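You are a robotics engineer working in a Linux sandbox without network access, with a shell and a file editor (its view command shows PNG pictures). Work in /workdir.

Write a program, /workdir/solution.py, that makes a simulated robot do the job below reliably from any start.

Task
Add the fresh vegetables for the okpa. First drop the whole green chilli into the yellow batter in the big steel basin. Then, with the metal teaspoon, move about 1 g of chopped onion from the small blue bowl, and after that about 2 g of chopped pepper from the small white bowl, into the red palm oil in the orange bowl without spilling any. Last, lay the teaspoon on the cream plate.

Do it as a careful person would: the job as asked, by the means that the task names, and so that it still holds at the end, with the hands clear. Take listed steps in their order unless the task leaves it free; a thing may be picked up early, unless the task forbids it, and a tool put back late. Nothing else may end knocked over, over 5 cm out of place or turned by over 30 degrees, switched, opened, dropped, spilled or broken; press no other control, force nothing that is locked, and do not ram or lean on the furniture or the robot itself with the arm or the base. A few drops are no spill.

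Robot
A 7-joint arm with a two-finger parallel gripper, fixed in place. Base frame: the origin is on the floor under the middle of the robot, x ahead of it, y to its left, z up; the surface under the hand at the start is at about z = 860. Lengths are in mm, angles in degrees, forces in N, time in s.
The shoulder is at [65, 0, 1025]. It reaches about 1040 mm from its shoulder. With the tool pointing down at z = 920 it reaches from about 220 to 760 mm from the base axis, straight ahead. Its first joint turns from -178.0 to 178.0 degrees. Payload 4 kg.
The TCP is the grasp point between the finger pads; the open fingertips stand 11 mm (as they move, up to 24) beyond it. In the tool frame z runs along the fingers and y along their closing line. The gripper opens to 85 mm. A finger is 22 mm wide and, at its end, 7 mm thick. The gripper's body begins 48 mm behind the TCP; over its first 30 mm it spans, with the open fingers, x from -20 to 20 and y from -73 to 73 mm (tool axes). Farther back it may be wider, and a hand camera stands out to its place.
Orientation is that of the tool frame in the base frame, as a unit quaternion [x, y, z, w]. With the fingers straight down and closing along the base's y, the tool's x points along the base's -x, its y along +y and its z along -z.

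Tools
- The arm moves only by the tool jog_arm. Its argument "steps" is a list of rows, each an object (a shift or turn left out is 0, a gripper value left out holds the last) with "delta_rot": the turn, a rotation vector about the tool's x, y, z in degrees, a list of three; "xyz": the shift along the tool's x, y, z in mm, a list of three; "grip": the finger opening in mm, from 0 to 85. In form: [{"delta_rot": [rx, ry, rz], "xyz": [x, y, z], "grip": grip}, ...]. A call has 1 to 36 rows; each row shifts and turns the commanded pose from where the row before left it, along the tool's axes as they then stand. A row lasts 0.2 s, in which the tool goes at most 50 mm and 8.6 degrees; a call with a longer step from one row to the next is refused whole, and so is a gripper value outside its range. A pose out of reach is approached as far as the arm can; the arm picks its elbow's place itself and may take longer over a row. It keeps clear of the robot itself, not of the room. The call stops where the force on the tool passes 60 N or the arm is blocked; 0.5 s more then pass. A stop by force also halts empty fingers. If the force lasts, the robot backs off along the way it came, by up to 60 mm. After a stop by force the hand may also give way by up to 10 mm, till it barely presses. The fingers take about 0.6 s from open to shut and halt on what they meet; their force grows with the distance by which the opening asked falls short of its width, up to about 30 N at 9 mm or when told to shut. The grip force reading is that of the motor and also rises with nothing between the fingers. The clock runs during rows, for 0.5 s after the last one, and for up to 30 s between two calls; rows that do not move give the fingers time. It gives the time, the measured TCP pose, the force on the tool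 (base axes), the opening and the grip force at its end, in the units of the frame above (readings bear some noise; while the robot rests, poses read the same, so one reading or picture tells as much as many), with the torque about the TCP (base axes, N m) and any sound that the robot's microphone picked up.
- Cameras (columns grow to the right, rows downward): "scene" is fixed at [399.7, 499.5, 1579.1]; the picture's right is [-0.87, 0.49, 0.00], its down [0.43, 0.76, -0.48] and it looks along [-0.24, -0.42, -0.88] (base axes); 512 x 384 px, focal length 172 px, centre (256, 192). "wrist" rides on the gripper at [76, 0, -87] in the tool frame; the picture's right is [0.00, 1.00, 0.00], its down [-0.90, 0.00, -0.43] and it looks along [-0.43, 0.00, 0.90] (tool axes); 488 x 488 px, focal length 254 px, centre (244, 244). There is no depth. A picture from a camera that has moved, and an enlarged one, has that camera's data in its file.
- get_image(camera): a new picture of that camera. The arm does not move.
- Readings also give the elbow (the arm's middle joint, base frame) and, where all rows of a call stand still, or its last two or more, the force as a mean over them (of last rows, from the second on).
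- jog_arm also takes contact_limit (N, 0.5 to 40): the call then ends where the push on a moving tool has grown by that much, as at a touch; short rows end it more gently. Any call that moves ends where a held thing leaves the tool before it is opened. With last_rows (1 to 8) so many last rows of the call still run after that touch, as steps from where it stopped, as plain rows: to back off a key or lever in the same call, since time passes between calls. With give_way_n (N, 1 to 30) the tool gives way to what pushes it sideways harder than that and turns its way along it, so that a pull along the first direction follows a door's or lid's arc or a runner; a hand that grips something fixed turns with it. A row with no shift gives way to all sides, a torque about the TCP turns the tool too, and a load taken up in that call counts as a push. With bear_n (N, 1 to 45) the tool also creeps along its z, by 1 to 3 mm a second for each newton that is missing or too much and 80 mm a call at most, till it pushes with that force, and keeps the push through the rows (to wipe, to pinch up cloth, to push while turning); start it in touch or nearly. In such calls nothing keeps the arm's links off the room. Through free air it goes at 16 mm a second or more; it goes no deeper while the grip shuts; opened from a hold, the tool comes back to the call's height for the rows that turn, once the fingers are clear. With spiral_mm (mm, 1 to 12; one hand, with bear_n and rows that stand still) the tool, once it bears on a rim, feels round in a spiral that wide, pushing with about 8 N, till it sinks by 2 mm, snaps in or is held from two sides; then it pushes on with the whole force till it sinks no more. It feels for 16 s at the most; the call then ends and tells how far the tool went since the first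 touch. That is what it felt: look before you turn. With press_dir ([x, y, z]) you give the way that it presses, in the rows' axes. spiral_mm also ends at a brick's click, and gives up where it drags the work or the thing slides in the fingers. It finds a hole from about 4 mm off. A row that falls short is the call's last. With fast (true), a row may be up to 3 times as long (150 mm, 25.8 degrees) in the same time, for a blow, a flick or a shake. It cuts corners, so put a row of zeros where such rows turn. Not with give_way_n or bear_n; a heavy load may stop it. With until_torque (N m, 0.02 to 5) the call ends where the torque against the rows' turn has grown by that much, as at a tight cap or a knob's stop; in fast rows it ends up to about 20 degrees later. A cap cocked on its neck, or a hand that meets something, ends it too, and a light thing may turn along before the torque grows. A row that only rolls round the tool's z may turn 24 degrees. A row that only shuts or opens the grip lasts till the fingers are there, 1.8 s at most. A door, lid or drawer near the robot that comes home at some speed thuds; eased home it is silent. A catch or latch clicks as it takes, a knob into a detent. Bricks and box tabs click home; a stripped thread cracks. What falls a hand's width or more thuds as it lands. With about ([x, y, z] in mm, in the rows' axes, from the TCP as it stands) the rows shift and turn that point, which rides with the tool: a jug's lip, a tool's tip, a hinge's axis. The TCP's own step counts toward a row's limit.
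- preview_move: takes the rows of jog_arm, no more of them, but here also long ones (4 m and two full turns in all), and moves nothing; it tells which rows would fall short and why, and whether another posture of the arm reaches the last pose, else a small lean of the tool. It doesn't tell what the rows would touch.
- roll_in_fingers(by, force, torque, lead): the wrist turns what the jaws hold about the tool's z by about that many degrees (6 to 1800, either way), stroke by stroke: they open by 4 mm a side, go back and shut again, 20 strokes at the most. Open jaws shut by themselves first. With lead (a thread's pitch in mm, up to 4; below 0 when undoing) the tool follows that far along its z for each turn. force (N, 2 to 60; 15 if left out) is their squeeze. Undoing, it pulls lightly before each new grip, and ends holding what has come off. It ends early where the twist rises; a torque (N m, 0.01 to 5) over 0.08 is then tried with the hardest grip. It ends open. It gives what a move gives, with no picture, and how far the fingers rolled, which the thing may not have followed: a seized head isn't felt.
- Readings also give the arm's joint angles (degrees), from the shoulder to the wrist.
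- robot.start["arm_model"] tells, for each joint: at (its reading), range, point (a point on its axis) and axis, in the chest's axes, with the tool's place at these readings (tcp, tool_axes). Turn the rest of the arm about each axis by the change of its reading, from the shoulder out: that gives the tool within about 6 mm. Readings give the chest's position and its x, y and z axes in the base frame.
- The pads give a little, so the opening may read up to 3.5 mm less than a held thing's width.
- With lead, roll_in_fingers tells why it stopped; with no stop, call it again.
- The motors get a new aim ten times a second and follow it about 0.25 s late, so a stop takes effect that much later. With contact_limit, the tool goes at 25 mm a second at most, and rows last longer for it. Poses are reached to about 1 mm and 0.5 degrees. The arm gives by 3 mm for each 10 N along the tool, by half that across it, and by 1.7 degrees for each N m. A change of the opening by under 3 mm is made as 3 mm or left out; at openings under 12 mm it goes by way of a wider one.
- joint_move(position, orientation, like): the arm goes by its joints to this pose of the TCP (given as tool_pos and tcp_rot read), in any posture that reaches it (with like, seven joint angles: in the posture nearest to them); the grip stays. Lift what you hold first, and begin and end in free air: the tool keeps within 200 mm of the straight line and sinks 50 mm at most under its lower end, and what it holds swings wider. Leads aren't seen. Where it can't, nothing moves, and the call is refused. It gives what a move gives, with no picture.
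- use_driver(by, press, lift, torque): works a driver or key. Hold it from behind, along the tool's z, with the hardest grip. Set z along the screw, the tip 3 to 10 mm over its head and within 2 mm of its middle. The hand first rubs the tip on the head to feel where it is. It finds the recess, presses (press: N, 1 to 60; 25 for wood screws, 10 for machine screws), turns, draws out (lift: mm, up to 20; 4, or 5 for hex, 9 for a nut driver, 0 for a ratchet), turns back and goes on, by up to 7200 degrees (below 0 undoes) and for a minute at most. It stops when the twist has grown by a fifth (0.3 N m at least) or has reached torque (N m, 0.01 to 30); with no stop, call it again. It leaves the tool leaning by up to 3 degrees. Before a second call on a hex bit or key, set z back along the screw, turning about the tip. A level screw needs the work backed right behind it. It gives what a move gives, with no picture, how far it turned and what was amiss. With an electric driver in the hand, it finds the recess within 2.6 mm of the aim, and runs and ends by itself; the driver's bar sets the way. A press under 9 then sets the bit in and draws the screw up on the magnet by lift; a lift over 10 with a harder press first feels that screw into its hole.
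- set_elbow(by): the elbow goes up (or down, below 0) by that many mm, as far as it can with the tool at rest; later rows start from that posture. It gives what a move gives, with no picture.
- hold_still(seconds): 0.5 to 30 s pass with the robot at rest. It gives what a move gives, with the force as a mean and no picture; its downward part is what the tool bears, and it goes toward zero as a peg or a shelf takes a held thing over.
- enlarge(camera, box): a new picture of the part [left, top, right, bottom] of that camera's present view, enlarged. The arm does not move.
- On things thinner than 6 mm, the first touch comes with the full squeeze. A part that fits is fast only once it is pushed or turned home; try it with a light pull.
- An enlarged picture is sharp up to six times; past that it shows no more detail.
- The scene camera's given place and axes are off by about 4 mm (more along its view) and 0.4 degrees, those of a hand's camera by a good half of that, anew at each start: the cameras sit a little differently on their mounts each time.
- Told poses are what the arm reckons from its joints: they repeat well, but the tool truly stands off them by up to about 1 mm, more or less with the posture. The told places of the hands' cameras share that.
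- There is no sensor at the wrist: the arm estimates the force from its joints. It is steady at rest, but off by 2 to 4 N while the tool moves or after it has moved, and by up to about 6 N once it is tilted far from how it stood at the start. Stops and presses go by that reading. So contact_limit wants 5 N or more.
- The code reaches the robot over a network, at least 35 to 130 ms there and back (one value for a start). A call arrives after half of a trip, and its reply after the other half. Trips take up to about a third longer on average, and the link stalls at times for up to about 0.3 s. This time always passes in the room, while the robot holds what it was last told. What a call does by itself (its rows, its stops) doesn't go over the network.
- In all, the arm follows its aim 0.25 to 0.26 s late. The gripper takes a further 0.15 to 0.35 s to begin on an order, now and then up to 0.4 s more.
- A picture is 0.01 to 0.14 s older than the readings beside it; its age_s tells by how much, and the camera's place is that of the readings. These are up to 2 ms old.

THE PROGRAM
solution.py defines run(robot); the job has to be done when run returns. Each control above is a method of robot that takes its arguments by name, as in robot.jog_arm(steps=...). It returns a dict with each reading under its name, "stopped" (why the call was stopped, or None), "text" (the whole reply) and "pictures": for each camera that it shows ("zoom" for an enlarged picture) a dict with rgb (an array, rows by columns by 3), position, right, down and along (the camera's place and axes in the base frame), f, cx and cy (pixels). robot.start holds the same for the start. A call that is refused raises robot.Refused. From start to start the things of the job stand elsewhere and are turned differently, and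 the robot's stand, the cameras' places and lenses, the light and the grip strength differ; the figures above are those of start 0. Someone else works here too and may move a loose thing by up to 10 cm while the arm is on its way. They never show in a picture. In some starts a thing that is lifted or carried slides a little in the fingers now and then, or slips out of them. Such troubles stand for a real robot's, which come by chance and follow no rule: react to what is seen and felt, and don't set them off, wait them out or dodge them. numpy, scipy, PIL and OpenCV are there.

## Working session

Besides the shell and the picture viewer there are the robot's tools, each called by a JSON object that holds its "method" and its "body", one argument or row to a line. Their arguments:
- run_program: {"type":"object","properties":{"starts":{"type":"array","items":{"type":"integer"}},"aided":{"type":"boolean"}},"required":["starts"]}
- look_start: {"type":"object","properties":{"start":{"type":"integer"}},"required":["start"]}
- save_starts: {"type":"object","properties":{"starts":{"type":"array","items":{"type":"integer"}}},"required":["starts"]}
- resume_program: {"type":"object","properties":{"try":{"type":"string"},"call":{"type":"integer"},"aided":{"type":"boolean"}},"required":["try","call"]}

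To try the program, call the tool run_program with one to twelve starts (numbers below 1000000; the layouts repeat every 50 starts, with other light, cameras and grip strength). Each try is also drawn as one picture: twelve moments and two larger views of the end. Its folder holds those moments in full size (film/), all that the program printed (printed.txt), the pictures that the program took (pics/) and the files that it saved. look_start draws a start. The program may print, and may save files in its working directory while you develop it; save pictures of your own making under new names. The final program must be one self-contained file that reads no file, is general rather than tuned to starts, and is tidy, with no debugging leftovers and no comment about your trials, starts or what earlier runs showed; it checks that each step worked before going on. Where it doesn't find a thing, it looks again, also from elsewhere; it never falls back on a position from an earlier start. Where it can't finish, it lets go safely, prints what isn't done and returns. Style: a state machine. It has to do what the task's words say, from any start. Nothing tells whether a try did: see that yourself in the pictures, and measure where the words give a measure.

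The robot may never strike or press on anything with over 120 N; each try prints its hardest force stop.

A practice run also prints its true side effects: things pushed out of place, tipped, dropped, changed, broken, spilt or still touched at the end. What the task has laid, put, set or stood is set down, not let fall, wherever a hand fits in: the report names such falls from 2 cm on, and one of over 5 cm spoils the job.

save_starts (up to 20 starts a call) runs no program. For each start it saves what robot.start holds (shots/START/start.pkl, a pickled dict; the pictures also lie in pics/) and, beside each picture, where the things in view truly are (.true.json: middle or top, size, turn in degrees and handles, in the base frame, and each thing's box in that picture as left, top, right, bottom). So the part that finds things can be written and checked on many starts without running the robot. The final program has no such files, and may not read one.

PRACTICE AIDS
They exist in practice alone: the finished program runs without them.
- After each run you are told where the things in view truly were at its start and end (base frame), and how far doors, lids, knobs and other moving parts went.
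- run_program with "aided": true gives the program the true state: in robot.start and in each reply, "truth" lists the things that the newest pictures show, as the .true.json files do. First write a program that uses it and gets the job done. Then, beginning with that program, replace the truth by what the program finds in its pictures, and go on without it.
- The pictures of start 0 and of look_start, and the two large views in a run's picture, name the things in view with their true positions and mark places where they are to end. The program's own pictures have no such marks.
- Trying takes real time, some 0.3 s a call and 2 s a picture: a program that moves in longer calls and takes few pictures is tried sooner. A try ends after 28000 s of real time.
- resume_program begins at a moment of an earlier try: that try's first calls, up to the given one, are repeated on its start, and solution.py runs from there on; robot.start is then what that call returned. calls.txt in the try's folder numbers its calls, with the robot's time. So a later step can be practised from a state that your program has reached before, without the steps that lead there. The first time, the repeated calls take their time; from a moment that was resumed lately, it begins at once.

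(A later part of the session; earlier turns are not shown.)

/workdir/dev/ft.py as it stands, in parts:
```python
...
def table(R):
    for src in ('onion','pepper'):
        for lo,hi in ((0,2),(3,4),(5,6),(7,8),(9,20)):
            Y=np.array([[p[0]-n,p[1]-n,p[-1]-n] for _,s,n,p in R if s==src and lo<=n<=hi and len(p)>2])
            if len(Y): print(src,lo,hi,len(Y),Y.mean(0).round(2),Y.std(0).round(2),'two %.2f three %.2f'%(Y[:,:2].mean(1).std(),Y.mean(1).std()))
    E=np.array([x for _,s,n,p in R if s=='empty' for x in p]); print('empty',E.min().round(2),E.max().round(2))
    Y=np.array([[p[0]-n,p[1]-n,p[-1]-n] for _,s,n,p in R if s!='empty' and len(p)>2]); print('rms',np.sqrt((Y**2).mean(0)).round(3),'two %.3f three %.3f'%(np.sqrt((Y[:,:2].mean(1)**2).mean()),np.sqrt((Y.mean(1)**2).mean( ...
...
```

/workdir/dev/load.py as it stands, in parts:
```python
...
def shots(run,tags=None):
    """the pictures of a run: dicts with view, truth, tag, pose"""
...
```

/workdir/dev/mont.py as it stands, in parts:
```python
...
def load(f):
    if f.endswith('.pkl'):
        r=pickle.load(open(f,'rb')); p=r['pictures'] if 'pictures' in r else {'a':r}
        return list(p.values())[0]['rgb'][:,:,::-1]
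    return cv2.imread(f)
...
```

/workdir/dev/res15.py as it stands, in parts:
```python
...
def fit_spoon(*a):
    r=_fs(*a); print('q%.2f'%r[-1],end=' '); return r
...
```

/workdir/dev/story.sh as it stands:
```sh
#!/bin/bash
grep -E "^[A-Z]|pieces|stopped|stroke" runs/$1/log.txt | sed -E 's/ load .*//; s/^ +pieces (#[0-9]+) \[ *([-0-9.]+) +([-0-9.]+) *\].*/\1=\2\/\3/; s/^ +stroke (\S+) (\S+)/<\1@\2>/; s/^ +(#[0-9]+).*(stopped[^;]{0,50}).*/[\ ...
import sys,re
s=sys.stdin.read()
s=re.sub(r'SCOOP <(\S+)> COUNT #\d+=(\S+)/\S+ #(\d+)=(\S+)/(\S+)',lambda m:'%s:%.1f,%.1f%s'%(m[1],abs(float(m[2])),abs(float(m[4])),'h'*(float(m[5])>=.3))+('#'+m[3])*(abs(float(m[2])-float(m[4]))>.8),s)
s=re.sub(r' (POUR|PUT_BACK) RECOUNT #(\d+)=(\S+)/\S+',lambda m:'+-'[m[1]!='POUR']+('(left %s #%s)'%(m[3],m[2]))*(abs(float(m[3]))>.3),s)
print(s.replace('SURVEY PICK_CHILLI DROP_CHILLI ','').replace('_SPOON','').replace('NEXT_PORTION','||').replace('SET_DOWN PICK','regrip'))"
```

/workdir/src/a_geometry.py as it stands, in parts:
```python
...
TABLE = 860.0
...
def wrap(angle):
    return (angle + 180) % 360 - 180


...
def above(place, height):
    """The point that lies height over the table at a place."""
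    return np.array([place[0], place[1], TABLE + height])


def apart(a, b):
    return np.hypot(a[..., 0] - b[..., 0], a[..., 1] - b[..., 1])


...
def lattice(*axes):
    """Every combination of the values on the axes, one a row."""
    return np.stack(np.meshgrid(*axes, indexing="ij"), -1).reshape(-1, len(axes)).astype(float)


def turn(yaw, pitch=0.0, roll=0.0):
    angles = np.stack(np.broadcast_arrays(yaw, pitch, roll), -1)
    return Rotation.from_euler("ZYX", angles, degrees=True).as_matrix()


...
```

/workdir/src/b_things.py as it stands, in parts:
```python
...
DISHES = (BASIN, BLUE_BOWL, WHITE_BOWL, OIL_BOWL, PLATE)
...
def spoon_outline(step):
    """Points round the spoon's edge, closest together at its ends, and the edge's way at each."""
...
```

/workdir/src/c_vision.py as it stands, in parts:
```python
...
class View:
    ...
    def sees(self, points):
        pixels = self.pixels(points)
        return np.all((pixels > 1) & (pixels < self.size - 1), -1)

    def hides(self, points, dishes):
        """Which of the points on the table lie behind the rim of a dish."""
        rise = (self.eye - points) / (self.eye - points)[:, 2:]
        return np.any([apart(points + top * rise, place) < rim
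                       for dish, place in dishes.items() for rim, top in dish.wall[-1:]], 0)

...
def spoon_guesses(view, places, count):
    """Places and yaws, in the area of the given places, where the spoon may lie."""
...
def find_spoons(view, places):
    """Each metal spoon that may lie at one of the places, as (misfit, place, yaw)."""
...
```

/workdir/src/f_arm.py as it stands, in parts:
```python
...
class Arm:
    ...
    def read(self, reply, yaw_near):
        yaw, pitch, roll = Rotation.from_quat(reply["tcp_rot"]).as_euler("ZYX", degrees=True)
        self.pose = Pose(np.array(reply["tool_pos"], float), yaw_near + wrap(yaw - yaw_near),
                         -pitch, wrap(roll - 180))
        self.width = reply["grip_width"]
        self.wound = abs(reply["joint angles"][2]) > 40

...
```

{"method": "run_program", "body": {
  "starts": [100,101,102,103,104,105,106,107,108,109,110,111],
  "aided": true
}}

```text
start 100: the program ran to its end; ended at 501 s after 346 calls; force stops 0; side effects: none; picture: runs/117_start100/film.png
truly, at the start (base frame, mm): chilli pepper middle [284.0, 597.0, 866.0], turned 166.0 degrees; steel basin middle [672.0, 491.0, 910.0], turned -45.0 degrees; teaspoon middle [327.0, 182.0, 867.0], turned 86.0 degrees; blue bowl middle [339.0, 410.0, 884.0], turned -149.0 degrees; orange bowl middle [594.0, 184.0, 893.0], turned -45.0 degrees; white bowl middle [467.0, 325.0, 884.0], turned -45.0 degrees; cream plate middle [681.0, -105.0, 879.0], turned -66.0 degrees
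truly, at the end (base frame, mm): steel basin middle [672.0, 491.0, 910.0], turned -45.0 degrees; teaspoon middle [681.0, -102.0, 877.0], turned -65.0 degrees; blue bowl middle [340.0, 409.0, 884.0], turned -148.0 degrees; orange bowl middle [594.0, 184.0, 893.0], turned -45.0 degrees; white bowl middle [467.0, 325.0, 884.0], turned -45.0 degrees; cream plate middle [681.0, -105.0, 879.0], turned -66.0 degrees; kettle lid middle [889.0, 167.0, 1004.0], turned 116.0 degrees; aluminium kettle middle [871.0, 204.0, 986.0], turned 116.0 degrees; pink spoon middle [859.0, -265.0, 867.0], turned -45.0 degrees
truly, parts that move: blender speed dial turns from 0 (shut) to 80 (open) degrees: 0 at the start, 0 to 0 on the way, 0 at the end
onion: about 1.01 g of 1 g in the oil
pepper: about 1.97 g of 2 g in the oil
Done.

start 101: the program ran to its end; ended at 442 s after 292 calls; force stops 0; side effects: none; picture: runs/117_start101/film.png
truly, at the start (base frame, mm): chilli pepper middle [442.0, 294.0, 866.0], turned 95.0 degrees; steel basin middle [805.0, -40.0, 910.0], turned 81.0 degrees; teaspoon middle [367.0, -66.0, 867.0], turned 118.0 degrees; blue bowl middle [544.0, 148.0, 884.0], turned -101.0 degrees; orange bowl middle [500.0, -240.0, 893.0], turned -90.0 degrees; white bowl middle [549.0, -32.0, 884.0], turned -93.0 degrees; cream plate middle [359.0, -467.0, 879.0], turned 0.0 degrees; wooden stirring stick middle [380.0, 430.0, 866.0], turned -90.0 degrees
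truly, at the end (base frame, mm): steel basin middle [805.0, -40.0, 910.0], turned 81.0 degrees; teaspoon middle [359.0, -467.0, 877.0], turned -108.0 degrees; blue bowl middle [544.0, 149.0, 884.0], turned -102.0 degrees; orange bowl middle [500.0, -240.0, 893.0], turned -90.0 degrees; white bowl middle [549.0, -32.0, 884.0], turned -93.0 degrees; cream plate middle [359.0, -467.0, 879.0], turned 0.0 degrees; kettle lid middle [697.0, -461.0, 1004.0], turned 71.0 degrees; aluminium kettle middle [710.0, -422.0, 986.0], turned 71.0 degrees; pink spoon middle [370.0, -745.0, 867.0], turned -90.0 degrees
truly, parts that move: top counter drawer slides from 0 (shut) to 475 (open) mm: 0 at the start, 0 to 0 on the way, 0 at the end; second counter drawer slides from 0 (shut) to 475 (open) mm: 0 at the start, 0 to 0 on the way, 0 at the end; left counter cupboard door turns from 0 (shut) to 108 (open) degrees: 0 at the start, 0 to 0 on the way, 0 at the end
onion: about 1.01 g of 1 g in the oil
pepper: about 1.97 g of 2 g in the oil
Done.

start 102: the program ran to its end; ended at 940 s after 640 calls; force stops 0; side effects: none; picture: runs/117_start102/film.png
truly, at the start (base frame, mm): chilli pepper middle [298.0, 407.0, 866.0], turned -172.0 degrees; steel basin middle [627.0, 643.0, 910.0], turned -146.0 degrees; teaspoon middle [387.0, 86.0, 867.0], turned -168.0 degrees; blue bowl middle [185.0, 634.0, 884.0], turned 24.0 degrees; orange bowl middle [559.0, 219.0, 893.0], turned -45.0 degrees; white bowl middle [431.0, 361.0, 884.0], turned -45.0 degrees; cream plate middle [678.0, -37.0, 879.0], turned -57.0 degrees
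truly, at the end (base frame, mm): steel basin middle [627.0, 643.0, 910.0], turned -146.0 degrees; teaspoon middle [677.0, -35.0, 877.0], turned -41.0 degrees; blue bowl middle [186.0, 635.0, 884.0], turned 24.0 degrees; orange bowl middle [559.0, 219.0, 893.0], turned -45.0 degrees; white bowl middle [432.0, 361.0, 884.0], turned -45.0 degrees; cream plate middle [678.0, -37.0, 879.0], turned -57.0 degrees; kettle lid middle [854.0, 202.0, 1004.0], turned 116.0 degrees; aluminium kettle middle [836.0, 239.0, 986.0], turned 116.0 degrees; pink spoon middle [824.0, -230.0, 867.0], turned -45.0 degrees
truly, parts that move: left counter cupboard door turns from 0 (shut) to 108 (open) degrees: 0 at the start, 0 to 0 on the way, 0 at the end
PICK_SPOON: stopped in row 7: the held thing left the tool; the commanded pose is now the measured one
onion: about 1.01 g of 1 g in the oil
pepper: about 1.97 g of 2 g in the oil
Done.

start 103: the program ran to its end; ended at 524 s after 361 calls; force stops 0; side effects: none; picture: runs/117_start103/film.png
truly, at the start (base frame, mm): chilli pepper middle [305.0, 367.0, 866.0], turned -62.0 degrees; steel basin middle [672.0, 491.0, 910.0], turned -45.0 degrees; teaspoon middle [515.0, 8.0, 867.0], turned -125.0 degrees; blue bowl middle [261.0, 533.0, 884.0], turned 135.0 degrees; orange bowl middle [594.0, 184.0, 893.0], turned -45.0 degrees; white bowl middle [421.0, 289.0, 884.0], turned 43.0 degrees; cream plate middle [677.0, -109.0, 879.0], turned 150.0 degrees
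truly, at the end (base frame, mm): steel basin middle [672.0, 491.0, 910.0], turned -45.0 degrees; teaspoon middle [600.0, -22.0, 867.0], turned -106.0 degrees; blue bowl middle [261.0, 533.0, 884.0], turned 135.0 degrees; orange bowl middle [594.0, 184.0, 893.0], turned -45.0 degrees; white bowl middle [421.0, 288.0, 884.0], turned 43.0 degrees; cream plate middle [677.0, -109.0, 879.0], turned 150.0 degrees
truly, parts that move: top counter drawer slides from 0 (shut) to 475 (open) mm: 0 at the start, 0 to 0 on the way, 0 at the end; second counter drawer slides from 0 (shut) to 475 (open) mm: 0 at the start, 0 to 0 on the way, 0 at the end; left counter cupboard door turns from 0 (shut) to 108 (open) degrees: 0 at the start, 0 to 0 on the way, 0 at the end
PICK_SPOON: stopped in row 7: the held thing left the tool; the commanded pose is now the measured one
PICK_SPOON: the teaspoon is no longer under the fingers
PICK_SPOON: the teaspoon was not found
onion: about 1.01 g of 1 g in the oil
pepper: about 1.11 g of 2 g in the oil
Not done: the pepper is not all in the oil; the teaspoon was not seen on the plate

start 104: the program ran to its end; ended at 723 s after 532 calls; force stops 0; side effects: none; picture: runs/117_start104/film.png
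truly, at the start (base frame, mm): chilli pepper middle [449.0, 601.0, 866.0], turned -51.0 degrees; steel basin middle [672.0, 491.0, 910.0], turned -45.0 degrees; teaspoon middle [347.0, 168.0, 867.0], turned -41.0 degrees; blue bowl middle [336.0, 404.0, 884.0], turned -122.0 degrees; orange bowl middle [594.0, 184.0, 893.0], turned -45.0 degrees; white bowl middle [450.0, 304.0, 884.0], turned -143.0 degrees; cream plate middle [691.0, -111.0, 879.0], turned 97.0 degrees
truly, at the end (base frame, mm): steel basin middle [672.0, 491.0, 910.0], turned -45.0 degrees; teaspoon middle [690.0, -109.0, 876.0], turned -61.0 degrees; blue bowl middle [336.0, 405.0, 884.0], turned -123.0 degrees; orange bowl middle [594.0, 184.0, 893.0], turned -45.0 degrees; white bowl middle [450.0, 304.0, 884.0], turned -143.0 degrees; cream plate middle [691.0, -111.0, 879.0], turned 97.0 degrees; kettle lid middle [889.0, 167.0, 1004.0], turned 116.0 degrees; pink spoon middle [859.0, -265.0, 867.0], turned -45.0 degrees; aluminium kettle middle [871.0, 204.0, 986.0], turned 116.0 degrees
PICK_SPOON: stopped in row 7: the held thing left the tool; the commanded pose is now the measured one
PICK_SPOON: stopped in row 7: the held thing left the tool; the commanded pose is now the measured one
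onion: about 1.01 g of 1 g in the oil
pepper: about 1.97 g of 2 g in the oil
Done.

start 105: the program ran to its end; ended at 800 s after 592 calls; force stops 0; side effects: none; picture: runs/117_start105/film.png
truly, at the start (base frame, mm): chilli pepper middle [261.0, 709.0, 866.0], turned -61.0 degrees; steel basin middle [577.0, 657.0, 910.0], turned 46.0 degrees; teaspoon middle [327.0, 234.0, 867.0], turned 38.0 degrees; blue bowl middle [179.0, 431.0, 884.0], turned -21.0 degrees; orange bowl middle [558.0, 290.0, 893.0], turned -45.0 degrees; white bowl middle [404.0, 410.0, 884.0], turned -146.0 degrees; cream plate middle [651.0, -10.0, 879.0], turned 67.0 degrees
truly, at the end (base frame, mm): steel basin middle [577.0, 657.0, 910.0], turned 46.0 degrees; teaspoon middle [649.0, -7.0, 877.0], turned -48.0 degrees; blue bowl middle [181.0, 429.0, 884.0], turned -22.0 degrees; orange bowl middle [559.0, 290.0, 893.0], turned -45.0 degrees; white bowl middle [405.0, 411.0, 884.0], turned -146.0 degrees; cream plate middle [650.0, -10.0, 879.0], turned 67.0 degrees; kettle lid middle [854.0, 273.0, 1004.0], turned 116.0 degrees; pink spoon middle [824.0, -159.0, 867.0], turned -45.0 degrees; aluminium kettle middle [836.0, 310.0, 986.0], turned 116.0 degrees
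truly, parts that move: top counter drawer slides from 0 (shut) to 475 (open) mm: 0 at the start, 0 to 0 on the way, 0 at the end; left counter cupboard door turns from 0 (shut) to 108 (open) degrees: 0 at the start, 0 to 0 on the way, 0 at the end
PICK_SPOON: the teaspoon is no longer under the fingers
PICK_SPOON: stopped in row 4: the held thing left the tool; the commanded pose is now the measured one
onion: about 1.01 g of 1 g in the oil
pepper: about 1.97 g of 2 g in the oil
Done.

start 106: the program ran to its end; ended at 514 s after 354 calls; force stops 0; side effects: none; picture: runs/117_start106/film.png
truly, at the start (base frame, mm): chilli pepper middle [427.0, 582.0, 866.0], turned 98.0 degrees; steel basin middle [672.0, 491.0, 910.0], turned -45.0 degrees; teaspoon middle [209.0, 272.0, 867.0], turned 121.0 degrees; blue bowl middle [249.0, 546.0, 884.0], turned -128.0 degrees; orange bowl middle [594.0, 184.0, 893.0], turned -45.0 degrees; white bowl middle [438.0, 296.0, 884.0], turned 138.0 degrees; cream plate middle [698.0, -82.0, 879.0], turned 138.0 degrees
truly, at the end (base frame, mm): steel basin middle [672.0, 491.0, 910.0], turned -45.0 degrees; teaspoon middle [697.0, -80.0, 877.0], turned -59.0 degrees; blue bowl middle [249.0, 546.0, 884.0], turned -128.0 degrees; orange bowl middle [594.0, 184.0, 893.0], turned -45.0 degrees; white bowl middle [438.0, 296.0, 884.0], turned 137.0 degrees; cream plate middle [697.0, -82.0, 879.0], turned 138.0 degrees; kettle lid middle [889.0, 167.0, 1004.0], turned 116.0 degrees; aluminium kettle middle [871.0, 204.0, 986.0], turned 116.0 degrees; pink spoon middle [859.0, -265.0, 867.0], turned -45.0 degrees
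truly, parts that move: top counter drawer slides from 0 (shut) to 475 (open) mm: 0 at the start, 0 to 0 on the way, 0 at the end
PICK_SPOON: the teaspoon is no longer under the fingers
onion: about 1.01 g of 1 g in the oil
pepper: about 2.09 g of 2 g in the oil
Done.

start 107: the program ran to its end; ended at 671 s after 475 calls; force stops 0; side effects: none; picture: runs/117_start107/film.png
truly, at the start (base frame, mm): chilli pepper middle [328.0, 604.0, 866.0], turned 77.0 degrees; steel basin middle [707.0, 526.0, 910.0], turned -45.0 degrees; teaspoon middle [277.0, 242.0, 867.0], turned 142.0 degrees; blue bowl middle [310.0, 419.0, 884.0], turned 97.0 degrees; orange bowl middle [559.0, 122.0, 893.0], turned 39.0 degrees; white bowl middle [482.0, 331.0, 884.0], turned -117.0 degrees; cream plate middle [738.0, -17.0, 879.0], turned -42.0 degrees
truly, at the end (base frame, mm): steel basin middle [707.0, 526.0, 910.0], turned -45.0 degrees; teaspoon middle [738.0, -16.0, 876.0], turned -63.0 degrees; blue bowl middle [310.0, 419.0, 884.0], turned 97.0 degrees; orange bowl middle [559.0, 122.0, 893.0], turned 39.0 degrees; white bowl middle [483.0, 330.0, 884.0], turned -118.0 degrees; cream plate middle [738.0, -17.0, 879.0], turned -42.0 degrees; kettle lid middle [925.0, 203.0, 1004.0], turned 116.0 degrees; aluminium kettle middle [907.0, 240.0, 986.0], turned 116.0 degrees; pink spoon middle [895.0, -230.0, 867.0], turned -45.0 degrees
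truly, parts that move: top counter drawer slides from 0 (shut) to 475 (open) mm: 0 at the start, 0 to 0 on the way, 0 at the end
PICK_SPOON: the teaspoon is no longer under the fingers
onion: about 1.01 g of 1 g in the oil
pepper: about 2.09 g of 2 g in the oil
Done.

start 108: the program ran to its end; ended at 392 s after 265 calls; force stops 0; side effects: none; picture: runs/117_start108/film.png
truly, at the start (base frame, mm): chilli pepper middle [162.0, 528.0, 866.0], turned 125.0 degrees; steel basin middle [579.0, 657.0, 910.0], turned -40.0 degrees; teaspoon middle [237.0, 288.0, 867.0], turned -43.0 degrees; blue bowl middle [284.0, 469.0, 884.0], turned -122.0 degrees; orange bowl middle [559.0, 219.0, 893.0], turned -45.0 degrees; white bowl middle [408.0, 322.0, 884.0], turned 149.0 degrees; cream plate middle [660.0, -36.0, 879.0], turned -141.0 degrees; wooden stirring stick middle [0.0, 608.0, 866.0], turned -45.0 degrees
truly, at the end (base frame, mm): steel basin middle [579.0, 657.0, 910.0], turned -40.0 degrees; teaspoon middle [658.0, -34.0, 876.0], turned -51.0 degrees; blue bowl middle [284.0, 469.0, 884.0], turned -122.0 degrees; orange bowl middle [559.0, 219.0, 893.0], turned -45.0 degrees; white bowl middle [408.0, 323.0, 884.0], turned 149.0 degrees; cream plate middle [660.0, -36.0, 879.0], turned -141.0 degrees; kettle lid middle [854.0, 202.0, 1004.0], turned 116.0 degrees; aluminium kettle middle [836.0, 239.0, 986.0], turned 116.0 degrees; pink spoon middle [824.0, -230.0, 867.0], turned -45.0 degrees
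truly, parts that move: blender speed dial turns from 0 (shut) to 80 (open) degrees: 0 at the start, 0 to 0 on the way, 0 at the end
onion: about 1.01 g of 1 g in the oil
pepper: about 1.97 g of 2 g in the oil
Done.

start 109: the program ran to its end; ended at 561 s after 369 calls; force stops 0; side effects: none; picture: runs/117_start109/film.png
truly, at the start (base frame, mm): chilli pepper middle [253.0, 620.0, 866.0], turned 111.0 degrees; steel basin middle [601.0, 561.0, 910.0], turned -45.0 degrees; teaspoon middle [313.0, 298.0, 867.0], turned -28.0 degrees; blue bowl middle [143.0, 386.0, 884.0], turned -114.0 degrees; orange bowl middle [523.0, 255.0, 893.0], turned -45.0 degrees; white bowl middle [328.0, 475.0, 884.0], turned -103.0 degrees; cream plate middle [644.0, -20.0, 879.0], turned 39.0 degrees
truly, at the end (base frame, mm): steel basin middle [601.0, 561.0, 910.0], turned -45.0 degrees; teaspoon middle [644.0, -20.0, 876.0], turned -51.0 degrees; blue bowl middle [143.0, 386.0, 884.0], turned -113.0 degrees; orange bowl middle [523.0, 255.0, 893.0], turned -45.0 degrees; white bowl middle [328.0, 475.0, 884.0], turned -103.0 degrees; cream plate middle [644.0, -20.0, 879.0], turned 39.0 degrees; kettle lid middle [819.0, 238.0, 1004.0], turned 116.0 degrees; aluminium kettle middle [801.0, 275.0, 986.0], turned 116.0 degrees; pink spoon middle [789.0, -194.0, 867.0], turned -45.0 degrees
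onion: about 1.01 g of 1 g in the oil
pepper: about 1.97 g of 2 g in the oil
Done.

start 110: the program ran to its end; ended at 666 s after 437 calls; force stops 0; side effects: none; picture: runs/117_start110/film.png
truly, at the start (base frame, mm): chilli pepper middle [193.0, 629.0, 866.0], turned -51.0 degrees; steel basin middle [672.0, 561.0, 910.0], turned -45.0 degrees; teaspoon middle [315.0, 257.0, 867.0], turned 177.0 degrees; blue bowl middle [327.0, 516.0, 884.0], turned -57.0 degrees; orange bowl middle [594.0, 255.0, 893.0], turned -45.0 degrees; white bowl middle [468.0, 374.0, 884.0], turned 38.0 degrees; cream plate middle [655.0, -8.0, 879.0], turned 37.0 degrees
truly, at the end (base frame, mm): steel basin middle [672.0, 561.0, 910.0], turned -45.0 degrees; teaspoon middle [655.0, -8.0, 876.0], turned -51.0 degrees; blue bowl middle [331.0, 516.0, 884.0], turned -56.0 degrees; orange bowl middle [594.0, 255.0, 893.0], turned -45.0 degrees; white bowl middle [469.0, 374.0, 884.0], turned 38.0 degrees; cream plate middle [655.0, -7.0, 879.0], turned 37.0 degrees; kettle lid middle [889.0, 238.0, 1004.0], turned 116.0 degrees; aluminium kettle middle [871.0, 275.0, 986.0], turned 116.0 degrees; pink spoon middle [859.0, -194.0, 867.0], turned -45.0 degrees
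truly, parts that move: top counter drawer slides from 0 (shut) to 475 (open) mm: 0 at the start, 0 to 0 on the way, 0 at the end
onion: about 1.01 g of 1 g in the oil
pepper: about 2.09 g of 2 g in the oil
Done.

start 111: the program ran to its end; ended at 479 s after 307 calls; force stops 0; side effects: none; picture: runs/117_start111/film.png
truly, at the start (base frame, mm): chilli pepper middle [199.0, 688.0, 866.0], turned 149.0 degrees; steel basin middle [674.0, 634.0, 910.0], turned -37.0 degrees; teaspoon middle [359.0, 178.0, 867.0], turned -29.0 degrees; blue bowl middle [244.0, 316.0, 884.0], turned 58.0 degrees; orange bowl middle [594.0, 255.0, 893.0], turned -45.0 degrees; white bowl middle [393.0, 423.0, 884.0], turned -76.0 degrees; cream plate middle [663.0, -30.0, 879.0], turned 104.0 degrees
truly, at the end (base frame, mm): steel basin middle [674.0, 634.0, 910.0], turned -37.0 degrees; teaspoon middle [663.0, -31.0, 876.0], turned -53.0 degrees; blue bowl middle [244.0, 316.0, 884.0], turned 58.0 degrees; orange bowl middle [594.0, 255.0, 893.0], turned -45.0 degrees; white bowl middle [394.0, 423.0, 884.0], turned -77.0 degrees; cream plate middle [662.0, -30.0, 879.0], turned 104.0 degrees; kettle lid middle [890.0, 238.0, 1004.0], turned 116.0 degrees; aluminium kettle middle [872.0, 275.0, 986.0], turned 116.0 degrees; pink spoon middle [859.0, -195.0, 867.0], turned -45.0 degrees
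truly, parts that move: top counter drawer slides from 0 (shut) to 475 (open) mm: 0 at the start, 0 to 0 on the way, 0 at the end
onion: about 1.01 g of 1 g in the oil
pepper: about 1.97 g of 2 g in the oil
Done.
```

```bash
cd /workdir; dev/story.sh 117_start103; echo; n=$(grep -n "held thing" runs/117_start103/log.txt | head -1 | cut -d: -f1); tail -n +$((n-3)) runs/117_start103/log.txt | grep -v "rows" | cut -c1-110 | head -120
```

```text
PICK [#52 stopped in row 7: the held thing left the tool] RECOVER FETCH PICK NUDGE PICK NUDGE PICK NUDGE PICK 24@-31:1.4,1.0+ SCOOP 23@9:4.9,4.6+ 27@119:1.9,2.0- 27@159:1.0,1.0+ || 24@-61:4.3,4.0+ 23@-21:1.0,1.1+ 23@9:4.3,4.1+ regrip RECOVER PICK GIVE_UP RECOVER RECOVER RECOVER RECOVER 

    fit_spoon r-1 q0.69 err [ 0.4 -0.2 -7. ] tilt 0
RECOVER load 0 []
  #58 joint_move t90.5 [ 15  13   6  86   9  82 -98] None
FETCH_SPOON load 0 []
  #62 picture
    fit_spoon r2 q0.15 err [-47.2 -29.7  -7. ] tilt 13
    fit_spoon r0 q0.17 err [-51.5 -27.7  -7. ] tilt 13
  #65 picture
  #66 picture
  #69 picture
  #70 picture
    rim steel basin 0.00 [-1.4  0.9]
    rim steel basin 0.00 [-1.4  0.9]
    rim blue bowl 0.00 [ 0.1 -3.1]
    rim blue bowl 0.00 [ 0.1 -3.1]
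    rim white bowl 0.00 [-1. -1.]
    rim white bowl 0.00 [-1. -1.]
    rim orange bowl 0.00 [-1.3  0.4]
    rim orange bowl 0.94 [ 1.8 -0.1]
    rim cream plate 0.96 [-0.8 -0.5]
    fit_spoon r13 q0.33 err [  50.2 -228.3   -7. ] tilt 13
    fit_spoon r-12 q0.29 err [ 125.7 -277.    -7. ] tilt 13
    fit_spoon r9 q0.33 err [152.9 -63.9  -7. ] tilt 13
    fit_spoon r12 q0.28 err [  69.2 -249.5   -7. ] tilt 13
    fit_spoon r9 q0.28 err [  48.5 -228.9   -7. ] tilt 13
    fit_spoon r10 q0.24 err [-158.9  -47.1   -7. ] tilt 13
    fit_spoon r-6 q0.22 err [  21.  -204.9   -7. ] tilt 13
    fit_spoon r-9 q0.21 err [ 90.8 -69.6  -7. ] tilt 13
    fit_spoon r-8 q0.65 err [ 1.3  1.2 -7. ] tilt 13
    fit_spoon r-8 q0.42 err [59.6 38.8 -7. ] tilt 13
    fit_spoon r-11 q0.31 err [255.5 -13.9  -7. ] tilt 13
    fit_spoon r-7 q0.35 err [163.5 118.1  -7. ] tilt 13
    fit_spoon r-8 q0.63 err [ 0.7  0.3 -7. ] tilt 13
    fit_spoon r-6 q0.36 err [60.1 37.5 -7. ] tilt 13
    fit_spoon r-9 q0.40 err [46.9 34.5 -7. ] tilt 13
    fit_spoon r8 q0.28 err [141.3  83.4  -7. ] tilt 13
  #73 picture
    fit_spoon r-9 q0.62 err [-0.3  0.  -7. ] tilt 13
    fit_spoon r-3 q0.54 err [ 1.9 -3.9 -7. ] tilt 13
PICK_SPOON load 0 []
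  #77 picture
    fit_spoon r-8 q0.60 err [-0.5 -0.7 -7. ] tilt 13
    fit_spoon r-3 q0.54 err [ 2.1 -4.8 -7. ] tilt 13
NUDGE_SPOON load 0 []
PICK_SPOON load 0 []
  #88 picture
    fit_spoon r14 q0.51 err [ 2.8 -5.9 -7. ] tilt 18
    fit_spoon r-4 q0.62 err [-0.5 -2.6 -7. ] tilt 18
NUDGE_SPOON load 0 []
PICK_SPOON load 0 []
  #99 picture
    fit_spoon r11 q0.46 err [ 2.4 -3.9 -7. ] tilt 13
    fit_spoon r12 q0.56 err [-2.4  0.8 -7. ] tilt 13
  #102 picture
    fit_spoon r-13 q0.46 err [-0.4 -5.1 -7. ] tilt 13
    fit_spoon r-13 q0.62 err [-0.3  1.6 -7. ] tilt 13
  #105 picture
    fit_spoon r-13 q0.34 err [ 4.4 -7.7 -7. ] tilt 13
    fit_spoon r-4 q0.41 err [ 1.6  1.1 -7. ] tilt 13
  #109 picture
    fit_spoon r-9 q0.72 err [-1.2  0.7 -7. ] tilt 13
NUDGE_SPOON load 0 []
PICK_SPOON load 0 []
  #121 picture
    fit_spoon r-11 q0.69 err [-1.1 -0.5 -7. ] tilt 13
    fit_spoon r16 q0.59 err [-1.9 -0.4 -7. ] tilt 13
  #125 picture
    fit_spoon r-10 q0.73 err [-0.8 -0.1 -7. ] tilt 13
  #129 picture
    fit_hold #129 [55  1 29 12 -1 -6] q0.66 depth 18 | err [ 1  0 -1] pitch 0/5
SCOOP load 0 []
  #133 picture
    fit_hold #133 [55  1 30 13 -1 -6] q0.63 depth 19 | err [0 1 1] pitch 1/4
    rim blue bowl 0.85 [ 0.8 -0.1]
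    stroke 24 -31
COUNT load None []
  #136 picture
    fit_hold #136 [55  1 30 13 -1 -6] q0.69 depth 19 | err [1 1 0] pitch -12/13
  #137 picture
    pieces #137 [1.44 0.64] [55.36, 0.75, 30.1, 12.7, -0.96, -6.31]
  #139 picture
    fit_hold #139 [55  1 31 13 -1 -6] q0.64 depth 19 | err [1 0 1] pitch -13/15
  #140 picture
    pieces #140 [1.01 0.  ] [55.41, 0.6, 31.05, 13.18, -0.79, -6.46]
POUR load 1 []
  #144 picture
    fit_hold #144 [55  1 29 12 -1 -3] q0.73 depth 18 | err [ 0  0 -1] pitch -1/4
    rim orange bowl 0.89 [ 0.  -0.4]
RECOUNT load 1 []
  #147 picture
    fit_hold #147 [55  1 29 12 -1  0] q0.75 depth 17 | err [ 1  0 -1] pitch 0/2
  #148 picture
    pieces #148 [0. 0.] [55.29, 0.6, 28.52, 12.32, -0.56, -0.4]
SCOOP load 0 [1]
  #152 picture
    fit_hold #152 [51  0 33 17  0  2] q0.69 depth 18 | err [ 0  1 -1] pitch 5/6
    rim blue bowl 0.86 [0.7 0.4]
SCOOP load 0 [1]
  #157 picture
    fit_hold #157 [51  0 33 17  0  2] q0.67 depth 18 | err [ 1  1 -1] pitch 0/3
    rim blue bowl 0.86 [0.9 0.3]
    stroke 23 9
COUNT load None [1]
  #160 picture
    fit_hold #160 [51  0 33 17  0  1] q0.72 depth 18 | err [ 1  0 -1] pitch -12/12
  #161 picture
    pieces #161 [4.94 0.55] [50.65, -0.16, 33.34, 17.21, 0.06, 1.48]
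  #163 picture
    fit_hold #163 [51  0 34 18  0  2] q0.63 depth 19 | err [1 0 0] pitch -13/14
  #164 picture
    pieces #164 [ 4.57 -0.  ] [50.8, -0.28, 34.45, 17.93, 0.24, 2.07]
POUR load 5 [1]
  #168 picture
    fit_hold #168 [51  0 33 17  0  1] q0.70 depth 17 | err [ 1  0 -1] pitch -1/3
    rim orange bowl 0.90 [-0.1 -0.2]
RECOUNT load 5 [1]
  #171 picture
    fit_hold #171 [51  0 32 17  0  1] q0.74 depth 17 | err [ 1  1 -1] pitch -0/3
  #172 picture
    pieces #172 [0. 0.] [50.93, -0.13, 32.17, 16.87, 0.0, 0.95]
```

```bash
cd /workdir; n=$(grep -n "^SET_DOWN" runs/117_start103/log.txt | tail -1 | cut -d: -f1); tail -n +$((n-3)) runs/117_start103/log.txt | cut -c1-110 | awk '!/fit_spoon/ || /q0.[5-9]/ || prev ~ /picture/ {print} {prev=$0}' | head -130; cat dev/show.py
```

```text
    fit_hold #270 [42  0 34 21  0  1] q0.73 depth 17 | err [ 2  0 -1] pitch 1/3
  #271 picture
    pieces #271 [-0. -0.] [42.14, -0.18, 33.82, 20.91, 0.15, 0.58]
SET_DOWN load 0 [7, 9]
  #273 t386.6 rows 9 [516  12 997] -125 20 0 F [ 2 -2  0] w 6.4 j [  14   33    6 -136]  
  #274 t388.6 rows 4 [519  12 914] -125 20 0 F [ 1 -2  0] w 6.4 j [  15   38    6 -138]  
  #275 picture
    fit_hold #275 [42  0 34 21  0  1] q0.72 depth 18 | err [ 1  0 -2] pitch 0/3
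  #276 t390.8 rows 6 [518  10 888] -125 20 0 F [ 2 -1  1] w 6.4 j [  14   40    5 -140]  
  #277 t392.1 rows 2 [517  10 887] -125 20 0 F [ 2 -1  0] w 19.8 j [  14   40    5 -140]  
  #278 t394.2 rows 4 [517  11 917] -125 20 0 F [ 2 -1  0] w 19.8 j [  14   38    6 -139]  
  #279 t395.3 rows 3 [ 517   11 1007] -125 20 0 F [ 1 -1 -1] w 19.8 j [  15   33    7 -135]  
PICK_SPOON load 0 [7, 9]
  #280 t396.2 rows 2 [ 517   11 1006] -125 20 0 F [ 1 -1 -1] w 19.8 j [  15   33    7 -136]  
  #282 t397.9 rows 5 [ 504   52 1173] -125 7 6 F [ 1 -2  0] w 19.8 j [  17   19    6 -134]  
  #283 picture
    fit_spoon r4 q0.75 err [ 0.6 -1.4 -7. ] tilt 5
    fit_spoon r8 q0.61 err [-1.3 -1.3 -7. ] tilt 5
  #285 t400.8 rows 6 [522  15 976] -125 12 0 F [2 0 1] w 19.8 j [  11   30    6 -133]  
  #286 t401.7 rows 2 [523  15 917] -125 12 0 F [2 0 2] w 19.8 j [  10   33    4 -135]  
  #287 picture
    fit_spoon r-6 q0.19 err [-35.8  16.4  -7. ] tilt 13
RECOVER load 0 [7, 9]
  #289 t404.8 rows 2 [523  15 917] -124 11 0 F [2 1 2] w 25.9 j [  10   33    4 -135]  
  #290 t406.1 rows 4 [522  15 947] -124 11 0 F [ 1  1 -2] w 25.9 j [  10   31    4 -134]  
  #291 t407.7 rows 5 [ 523   16 1040] -124 11 0 F [ 3 -2 -1] w 25.9 j [  11   28    5 -131]  
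PICK_SPOON load 0 [7, 9]
  #292 t409.0 rows 2 [ 523   16 1039] -124 11 0 F [ 2 -2  0] w 19.8 j [  11   28    5 -131]  
  #294 t410.4 rows 4 [ 503   51 1173] -125 7 6 F [ 2 -1 -2] w 19.8 j [  16   19    6 -135]  
  #295 picture
    fit_spoon r0 q0.11 err [-91.4  36.   -7. ] tilt 18
  #297 t412.7 rows 4 [ 528  -30 1169] -100 11 0 F [1 1 0] w 19.8 j [   6   24    4 -100]  
  #298 picture
  #299 picture
  #301 t414.5 rows 6 [ 503  150 1170] -78 12 0 F [ 3 -2  0] w 19.8 j [  24   24   -5 -103]  
  #302 picture
  #303 picture
    fit_spoon r-10 q0.40 err [84.2 13.4 -7. ] tilt 18
    fit_spoon r-4 q0.50 err [111.6 250.1  -7. ] tilt 18
  #305 t422.5 rows 4 [ 614  250 1158] -72 11 15 F [0 0 0] w 19.8 j [  29   33   -5 -102]  
  #306 picture
    fit_spoon r11 q0.21 err [113.4 253.4  -7. ] tilt 18
  #308 t426.5 rows 9 [ 531   -3 1227] -96 11 8 F [ 2  0 -1] w 19.8 j [   9   20    0 -100]  
  #309 picture
  #310 picture
  #312 t429.5 rows 8 [ 463  245 1227] -65 12 7 F [2 0 0] w 19.8 j [  35   21   -9 -102]  
  #313 picture
  #314 picture
  #316 t432.2 rows 10 [ 269  422 1226] -33 12 8 F [ 0 -1 -1] w 19.8 j [  61   22  -22 -106]  
  #317 picture
  #318 picture
  #320 t435.4 rows 8 [  14  468 1228] 0 12 8 F [ 2 -1  0] w 19.8 j [  78   27  -57 -116]  
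  #321 picture
  #322 picture
  #323 picture
    fit_spoon r-11 q0.33 err [ 5.9 -4.3 -7. ] tilt 18
    fit_spoon r-17 q0.75 err [ -6.1 648.2  -7. ] tilt 18
    fit_spoon r20 q0.79 err [151.2 915.6  -7. ] tilt 18
  #324 preview short
  #325 preview short
  #326 preview short
  #327 preview short
  #329 t462.6 rows 5 [-131  507 1180] 14 11 7 F [ 0 -1  1] w 19.8 j [  98   38  -57 -115]  
  #330 picture
  #331 picture
  #333 t465.6 rows 8 [ 162  524 1227] -16 12 8 F [ 2 -2  1] w 19.8 j [  73   37  -51 -108]  
  #334 picture
  #335 picture
  #337 t469.1 rows 10 [ 427  390 1225] -48 11 8 F [ 2 -1  2] w 19.8 j [  42   36  -46 -107]  
  #338 picture
  #339 picture
  #341 t471.4 rows 8 [ 576  136 1228] -81 11 8 F [1 0 2] w 19.8 j [  11   36  -44 -106]  
  #342 picture
  #343 picture
  #344 picture
    fit_spoon r8 q0.30 err [-687.9  305.7   -7. ] tilt 18
    fit_spoon r-6 q0.50 err [-480.3  507.7   -7. ] tilt 18
    fit_spoon r11 q0.50 err [-40.2 486.1  -7. ] tilt 18
    fit_spoon r-16 q0.72 err [ 33.8 657.7  -7. ] tilt 18
  #346 t500.8 rows 32 [ 158  446 1170] 133 11 0 F [ 2 -1  0] w 19.8 j [ 31  41 -97  23]  
  #347 picture
    fit_spoon r9 q0.29 err [-475.3  500.3   -7. ] tilt 18
  #349 t504.4 rows 11 [ 521  359 1154] 118 16 -15 F [1 1 3] w 19.8 j [  0  51 -98  49]  
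  #350 picture
    fit_spoon r-8 q0.29 err [-52.2 480.2  -7. ] tilt 18
  #352 t511.6 rows 28 [ 507  376 1159] -55 12 16 F [ 2 -3  1] w 19.8 j [  25   37  -58 -117]  
  #353 picture
    fit_spoon r-1 q0.27 err [ 15.4 400.7  -7. ] tilt 18
GIVE_UP load 0 [7, 9]
RECOVER load 0 [7, 9]
  #355 t516.2 rows 2 [ 508  375 1159] -55 11 16 F [ 2 -3  1] w 25.9 j [  25   37  -58 -117]  
RECOVER load 0 [7, 9]
  #357 t518.7 rows 2 [ 507  375 1159] -55 11 16 F [ 2 -3  1] w 25.9 j [  25   37  -58 -117]  
RECOVER load 0 [7, 9]
  #359 t521.2 rows 2 [ 507  375 1159] -55 11 16 F [ 2 -3  1] w 25.9 j [  25   37  -58 -117]  
RECOVER load 0 [7, 9]
  #361 t523.7 rows 2 [ 507  375 1159] -55 11 16 F [ 2 -3  1] w 25.9 j [  25   37  -58 -117]  
exec(open('/workdir/dev/load.py').read())
# usage: show.py SIZE COLS run:n,n,n ...
T=[]; size=int(sys.argv[1])
for a in sys.argv[3:]:
    run,ns=a.split(':'); run='runs/'+run
    vs=sorted(int(g.split('/v')[-1][:-4]) for g in glob.glob(run+'/v*.pkl'))
    pngs=[f for f in sorted(glob.glob(run+'/pics/*.png'),key=lambda f:int(f.split('/')[-1].split('_')[0]))][-len(vs):]
    F=dict(zip(vs,pngs))
    for n in map(int,ns.split(',')):
        im=cv2.imread(F[n])
        if 'wrist' in F[n]: im=im[0:340,74:414]
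        im=cv2.resize(im,(size,size),interpolation=cv2.INTER_AREA); cv2.putText(im,str(n),(2,14),0,.5,(0,255,255),1); T.append(im)
sheet(T,int(sys.argv[2]))
```

```bash
cd /workdir; python dev/show.py 430 3 117_start103:295,298,299,309,310,343; cat dev/load.py
```

```text
import glob,pickle,json,time,sys
for _f in sorted(glob.glob('/workdir/src/[a-z]_*.py')): exec(compile(open(_f).read(),_f,'exec'))
np.set_printoptions(suppress=True,linewidth=200)
def truth(i):
    T={}
    for c in ('scene','wrist'):
        for t in json.load(open(f'/workdir/shots/{i}/pics/000_{c}.true.json'))['things']: T[t['name']]=t
    return T
def start(i): return pickle.load(open(f'/workdir/shots/{i}/start.pkl','rb'))
def topose(p,q):
    y,pi,r=Rotation.from_quat(q).as_euler('ZYX',degrees=True); return Pose(np.array(p,float),y,-pi,wrap(r-180))
def mount_of(run):
    import os
    if os.path.exists(run+'/mount.pkl'): return Mount(*pickle.load(open(run+'/mount.pkl','rb')))
    s=start(int(run.rstrip('/').split('start')[-1])); return fit_mount(s['pictures']['wrist'],topose(s['tool_pos'],s['tcp_rot']))
def shots(run,tags=None):
    """the pictures of a run: dicts with view, truth, tag, pose"""
    out=[]; m=mount_of(run)
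    pngs=[f for f in sorted(glob.glob(run+'/pics/*.png'),key=lambda f:int(f.split('/')[-1].split('_')[0])) if '/000_' not in f]
    for f,g in zip(pngs,sorted(glob.glob(run+'/v*.pkl'),key=lambda f:int(f.split('/v')[-1][:-4]))):
        d=pickle.load(open(g,'rb'))
        if tags and d['tag'] not in tags: continue
        d['pic']['rgb']=cv2.imread(f)[...,::-1]; d['file']=f; d['n']=int(g.split('/v')[-1][:-4])
        d['pose']=topose(d['p'],d['q']); d['zoom']='zoom' in f; d['scene']='scene' in f
        d['view']=View(d['pic']) if d['scene'] else View(d['pic'],d['pose'],m); d['T']={t['name']:t for t in d['truth'] or []}
        d['R']=d['pose'].axes; d['p']=np.array(d['p']); out.append(d)
    return out
def sheet(tiles,cols,name='dev/m.png'):
    tiles=list(tiles)
    while len(tiles)%cols: tiles.append(tiles[0]*0)
    cv2.imwrite(name,np.vstack([np.hstack(tiles[i:i+cols]) for i in range(0,len(tiles),cols)]))
```

View /workdir/dev/m.png

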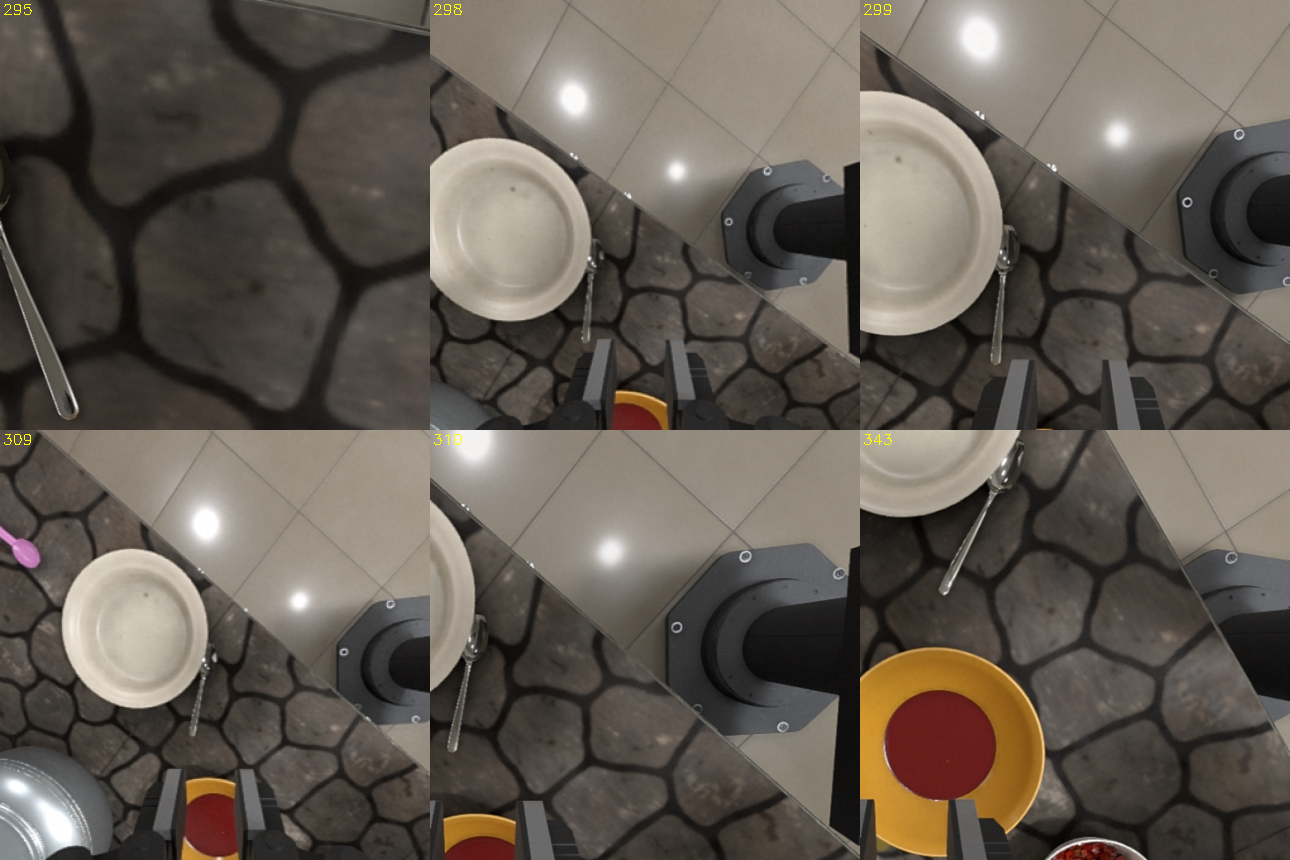

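```bash
cd /workdir; cat > dev/t103.py <<'E'
exec(open('/workdir/dev/load.py').read())
S=[d for d in shots('runs/117_start103') if d['n']>295]
T={}
for d in shots('runs/117_start103'): T.update(d['T'])
dishes={x:above(T[x.name]['centre'],0) for x in DISHES}
t=T['teaspoon']; print(t)
pl=above(t['centre'],0); yaw=-106
span=np.arange(-1140,1141,12); table=lattice(span,span,[TABLE]); sh=np.array([65,0,0]); table=table[(apart(table,sh)>150)&(apart(table,sh)<720)]
for d in S:
    v=d['view']; o=pl+spoon_outline(2)[0]@turn(yaw).T
    r=[(round(1-m,2),p[:2].round(),round(y)) for m,p,y in find_spoons(v,table)]
    if v.sees(o).mean()>.5:
        f=fit_spoon(v,pl,yaw); g=spoon_guesses(v,table,12)
        print(d['n'],'zoom' if d['zoom'] else '', 'sees %.2f hid %.2f q %.2f r %.0f'%(v.sees(o).mean(),v.hides(o,dishes).mean(),f[-1],f[2]),(f[0]-pl).round(1),'rank',[k for k,(p,y) in enumerate(g) if apart(p,pl)<8 and abs(wrap(y-yaw))<10],r)
    elif r: print(d['n'],r)
E
python dev/t103.py
```

```text
{'name': 'teaspoon', 'centre': [600.0, -22.0, 867.0], 'size': [140.0, 29.0, 14.0], 'yaw': -106.0, 'tilt': 18, 'foot_top_z': [856.0, 879.0], 'handles': [[605.0, -3.0, 867.0]]}
298  sees 0.85 hid 0.22 q 0.37 r -6 [-0.9  1.   0. ] rank [] []
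299 zoom sees 0.86 hid 0.22 q 0.45 r 8 [1.3 0.  0. ] rank [] []
302  sees 1.00 hid 0.06 q 0.49 r 3 [-0.8 -0.5  0. ] rank [] [(np.float64(0.5), array([712., 228.]), 287)]
303 zoom sees 0.65 hid 0.06 q 0.41 r 10 [ 1.1 -2.1  0. ] rank [2] []
309  sees 1.00 hid 0.20 q 0.43 r -9 [-1.7  1.1  0. ] rank [] []
310 zoom sees 1.00 hid 0.20 q 0.45 r 8 [ 1.8 -0.6  0. ] rank [1] []
313  sees 0.54 hid 0.00 q 0.39 r 7 [ 0.3 -1.9  0. ] rank [] []
323  sees 1.00 hid 0.00 q 0.15 r -12 [0.4 3.3 0. ] rank [] [(np.float64(0.75), array([594., 626.]), 353)]
334 [(np.float64(0.5), array([120., 486.]), 133)]
338 [(np.float64(0.5), array([560., 464.]), 119), (np.float64(0.49), array([609., 381.]), 305)]
342  sees 1.00 hid 0.21 q 0.47 r 7 [-2.9  1.5  0. ] rank [8] []
343 zoom sees 1.00 hid 0.21 q 0.45 r 10 [0.8 0.2 0. ] rank [0] []
344  sees 1.00 hid 0.00 q 0.23 r -12 [0.7 2.9 0. ] rank [] [(np.float64(0.72), array([634., 636.]), 354)]
```

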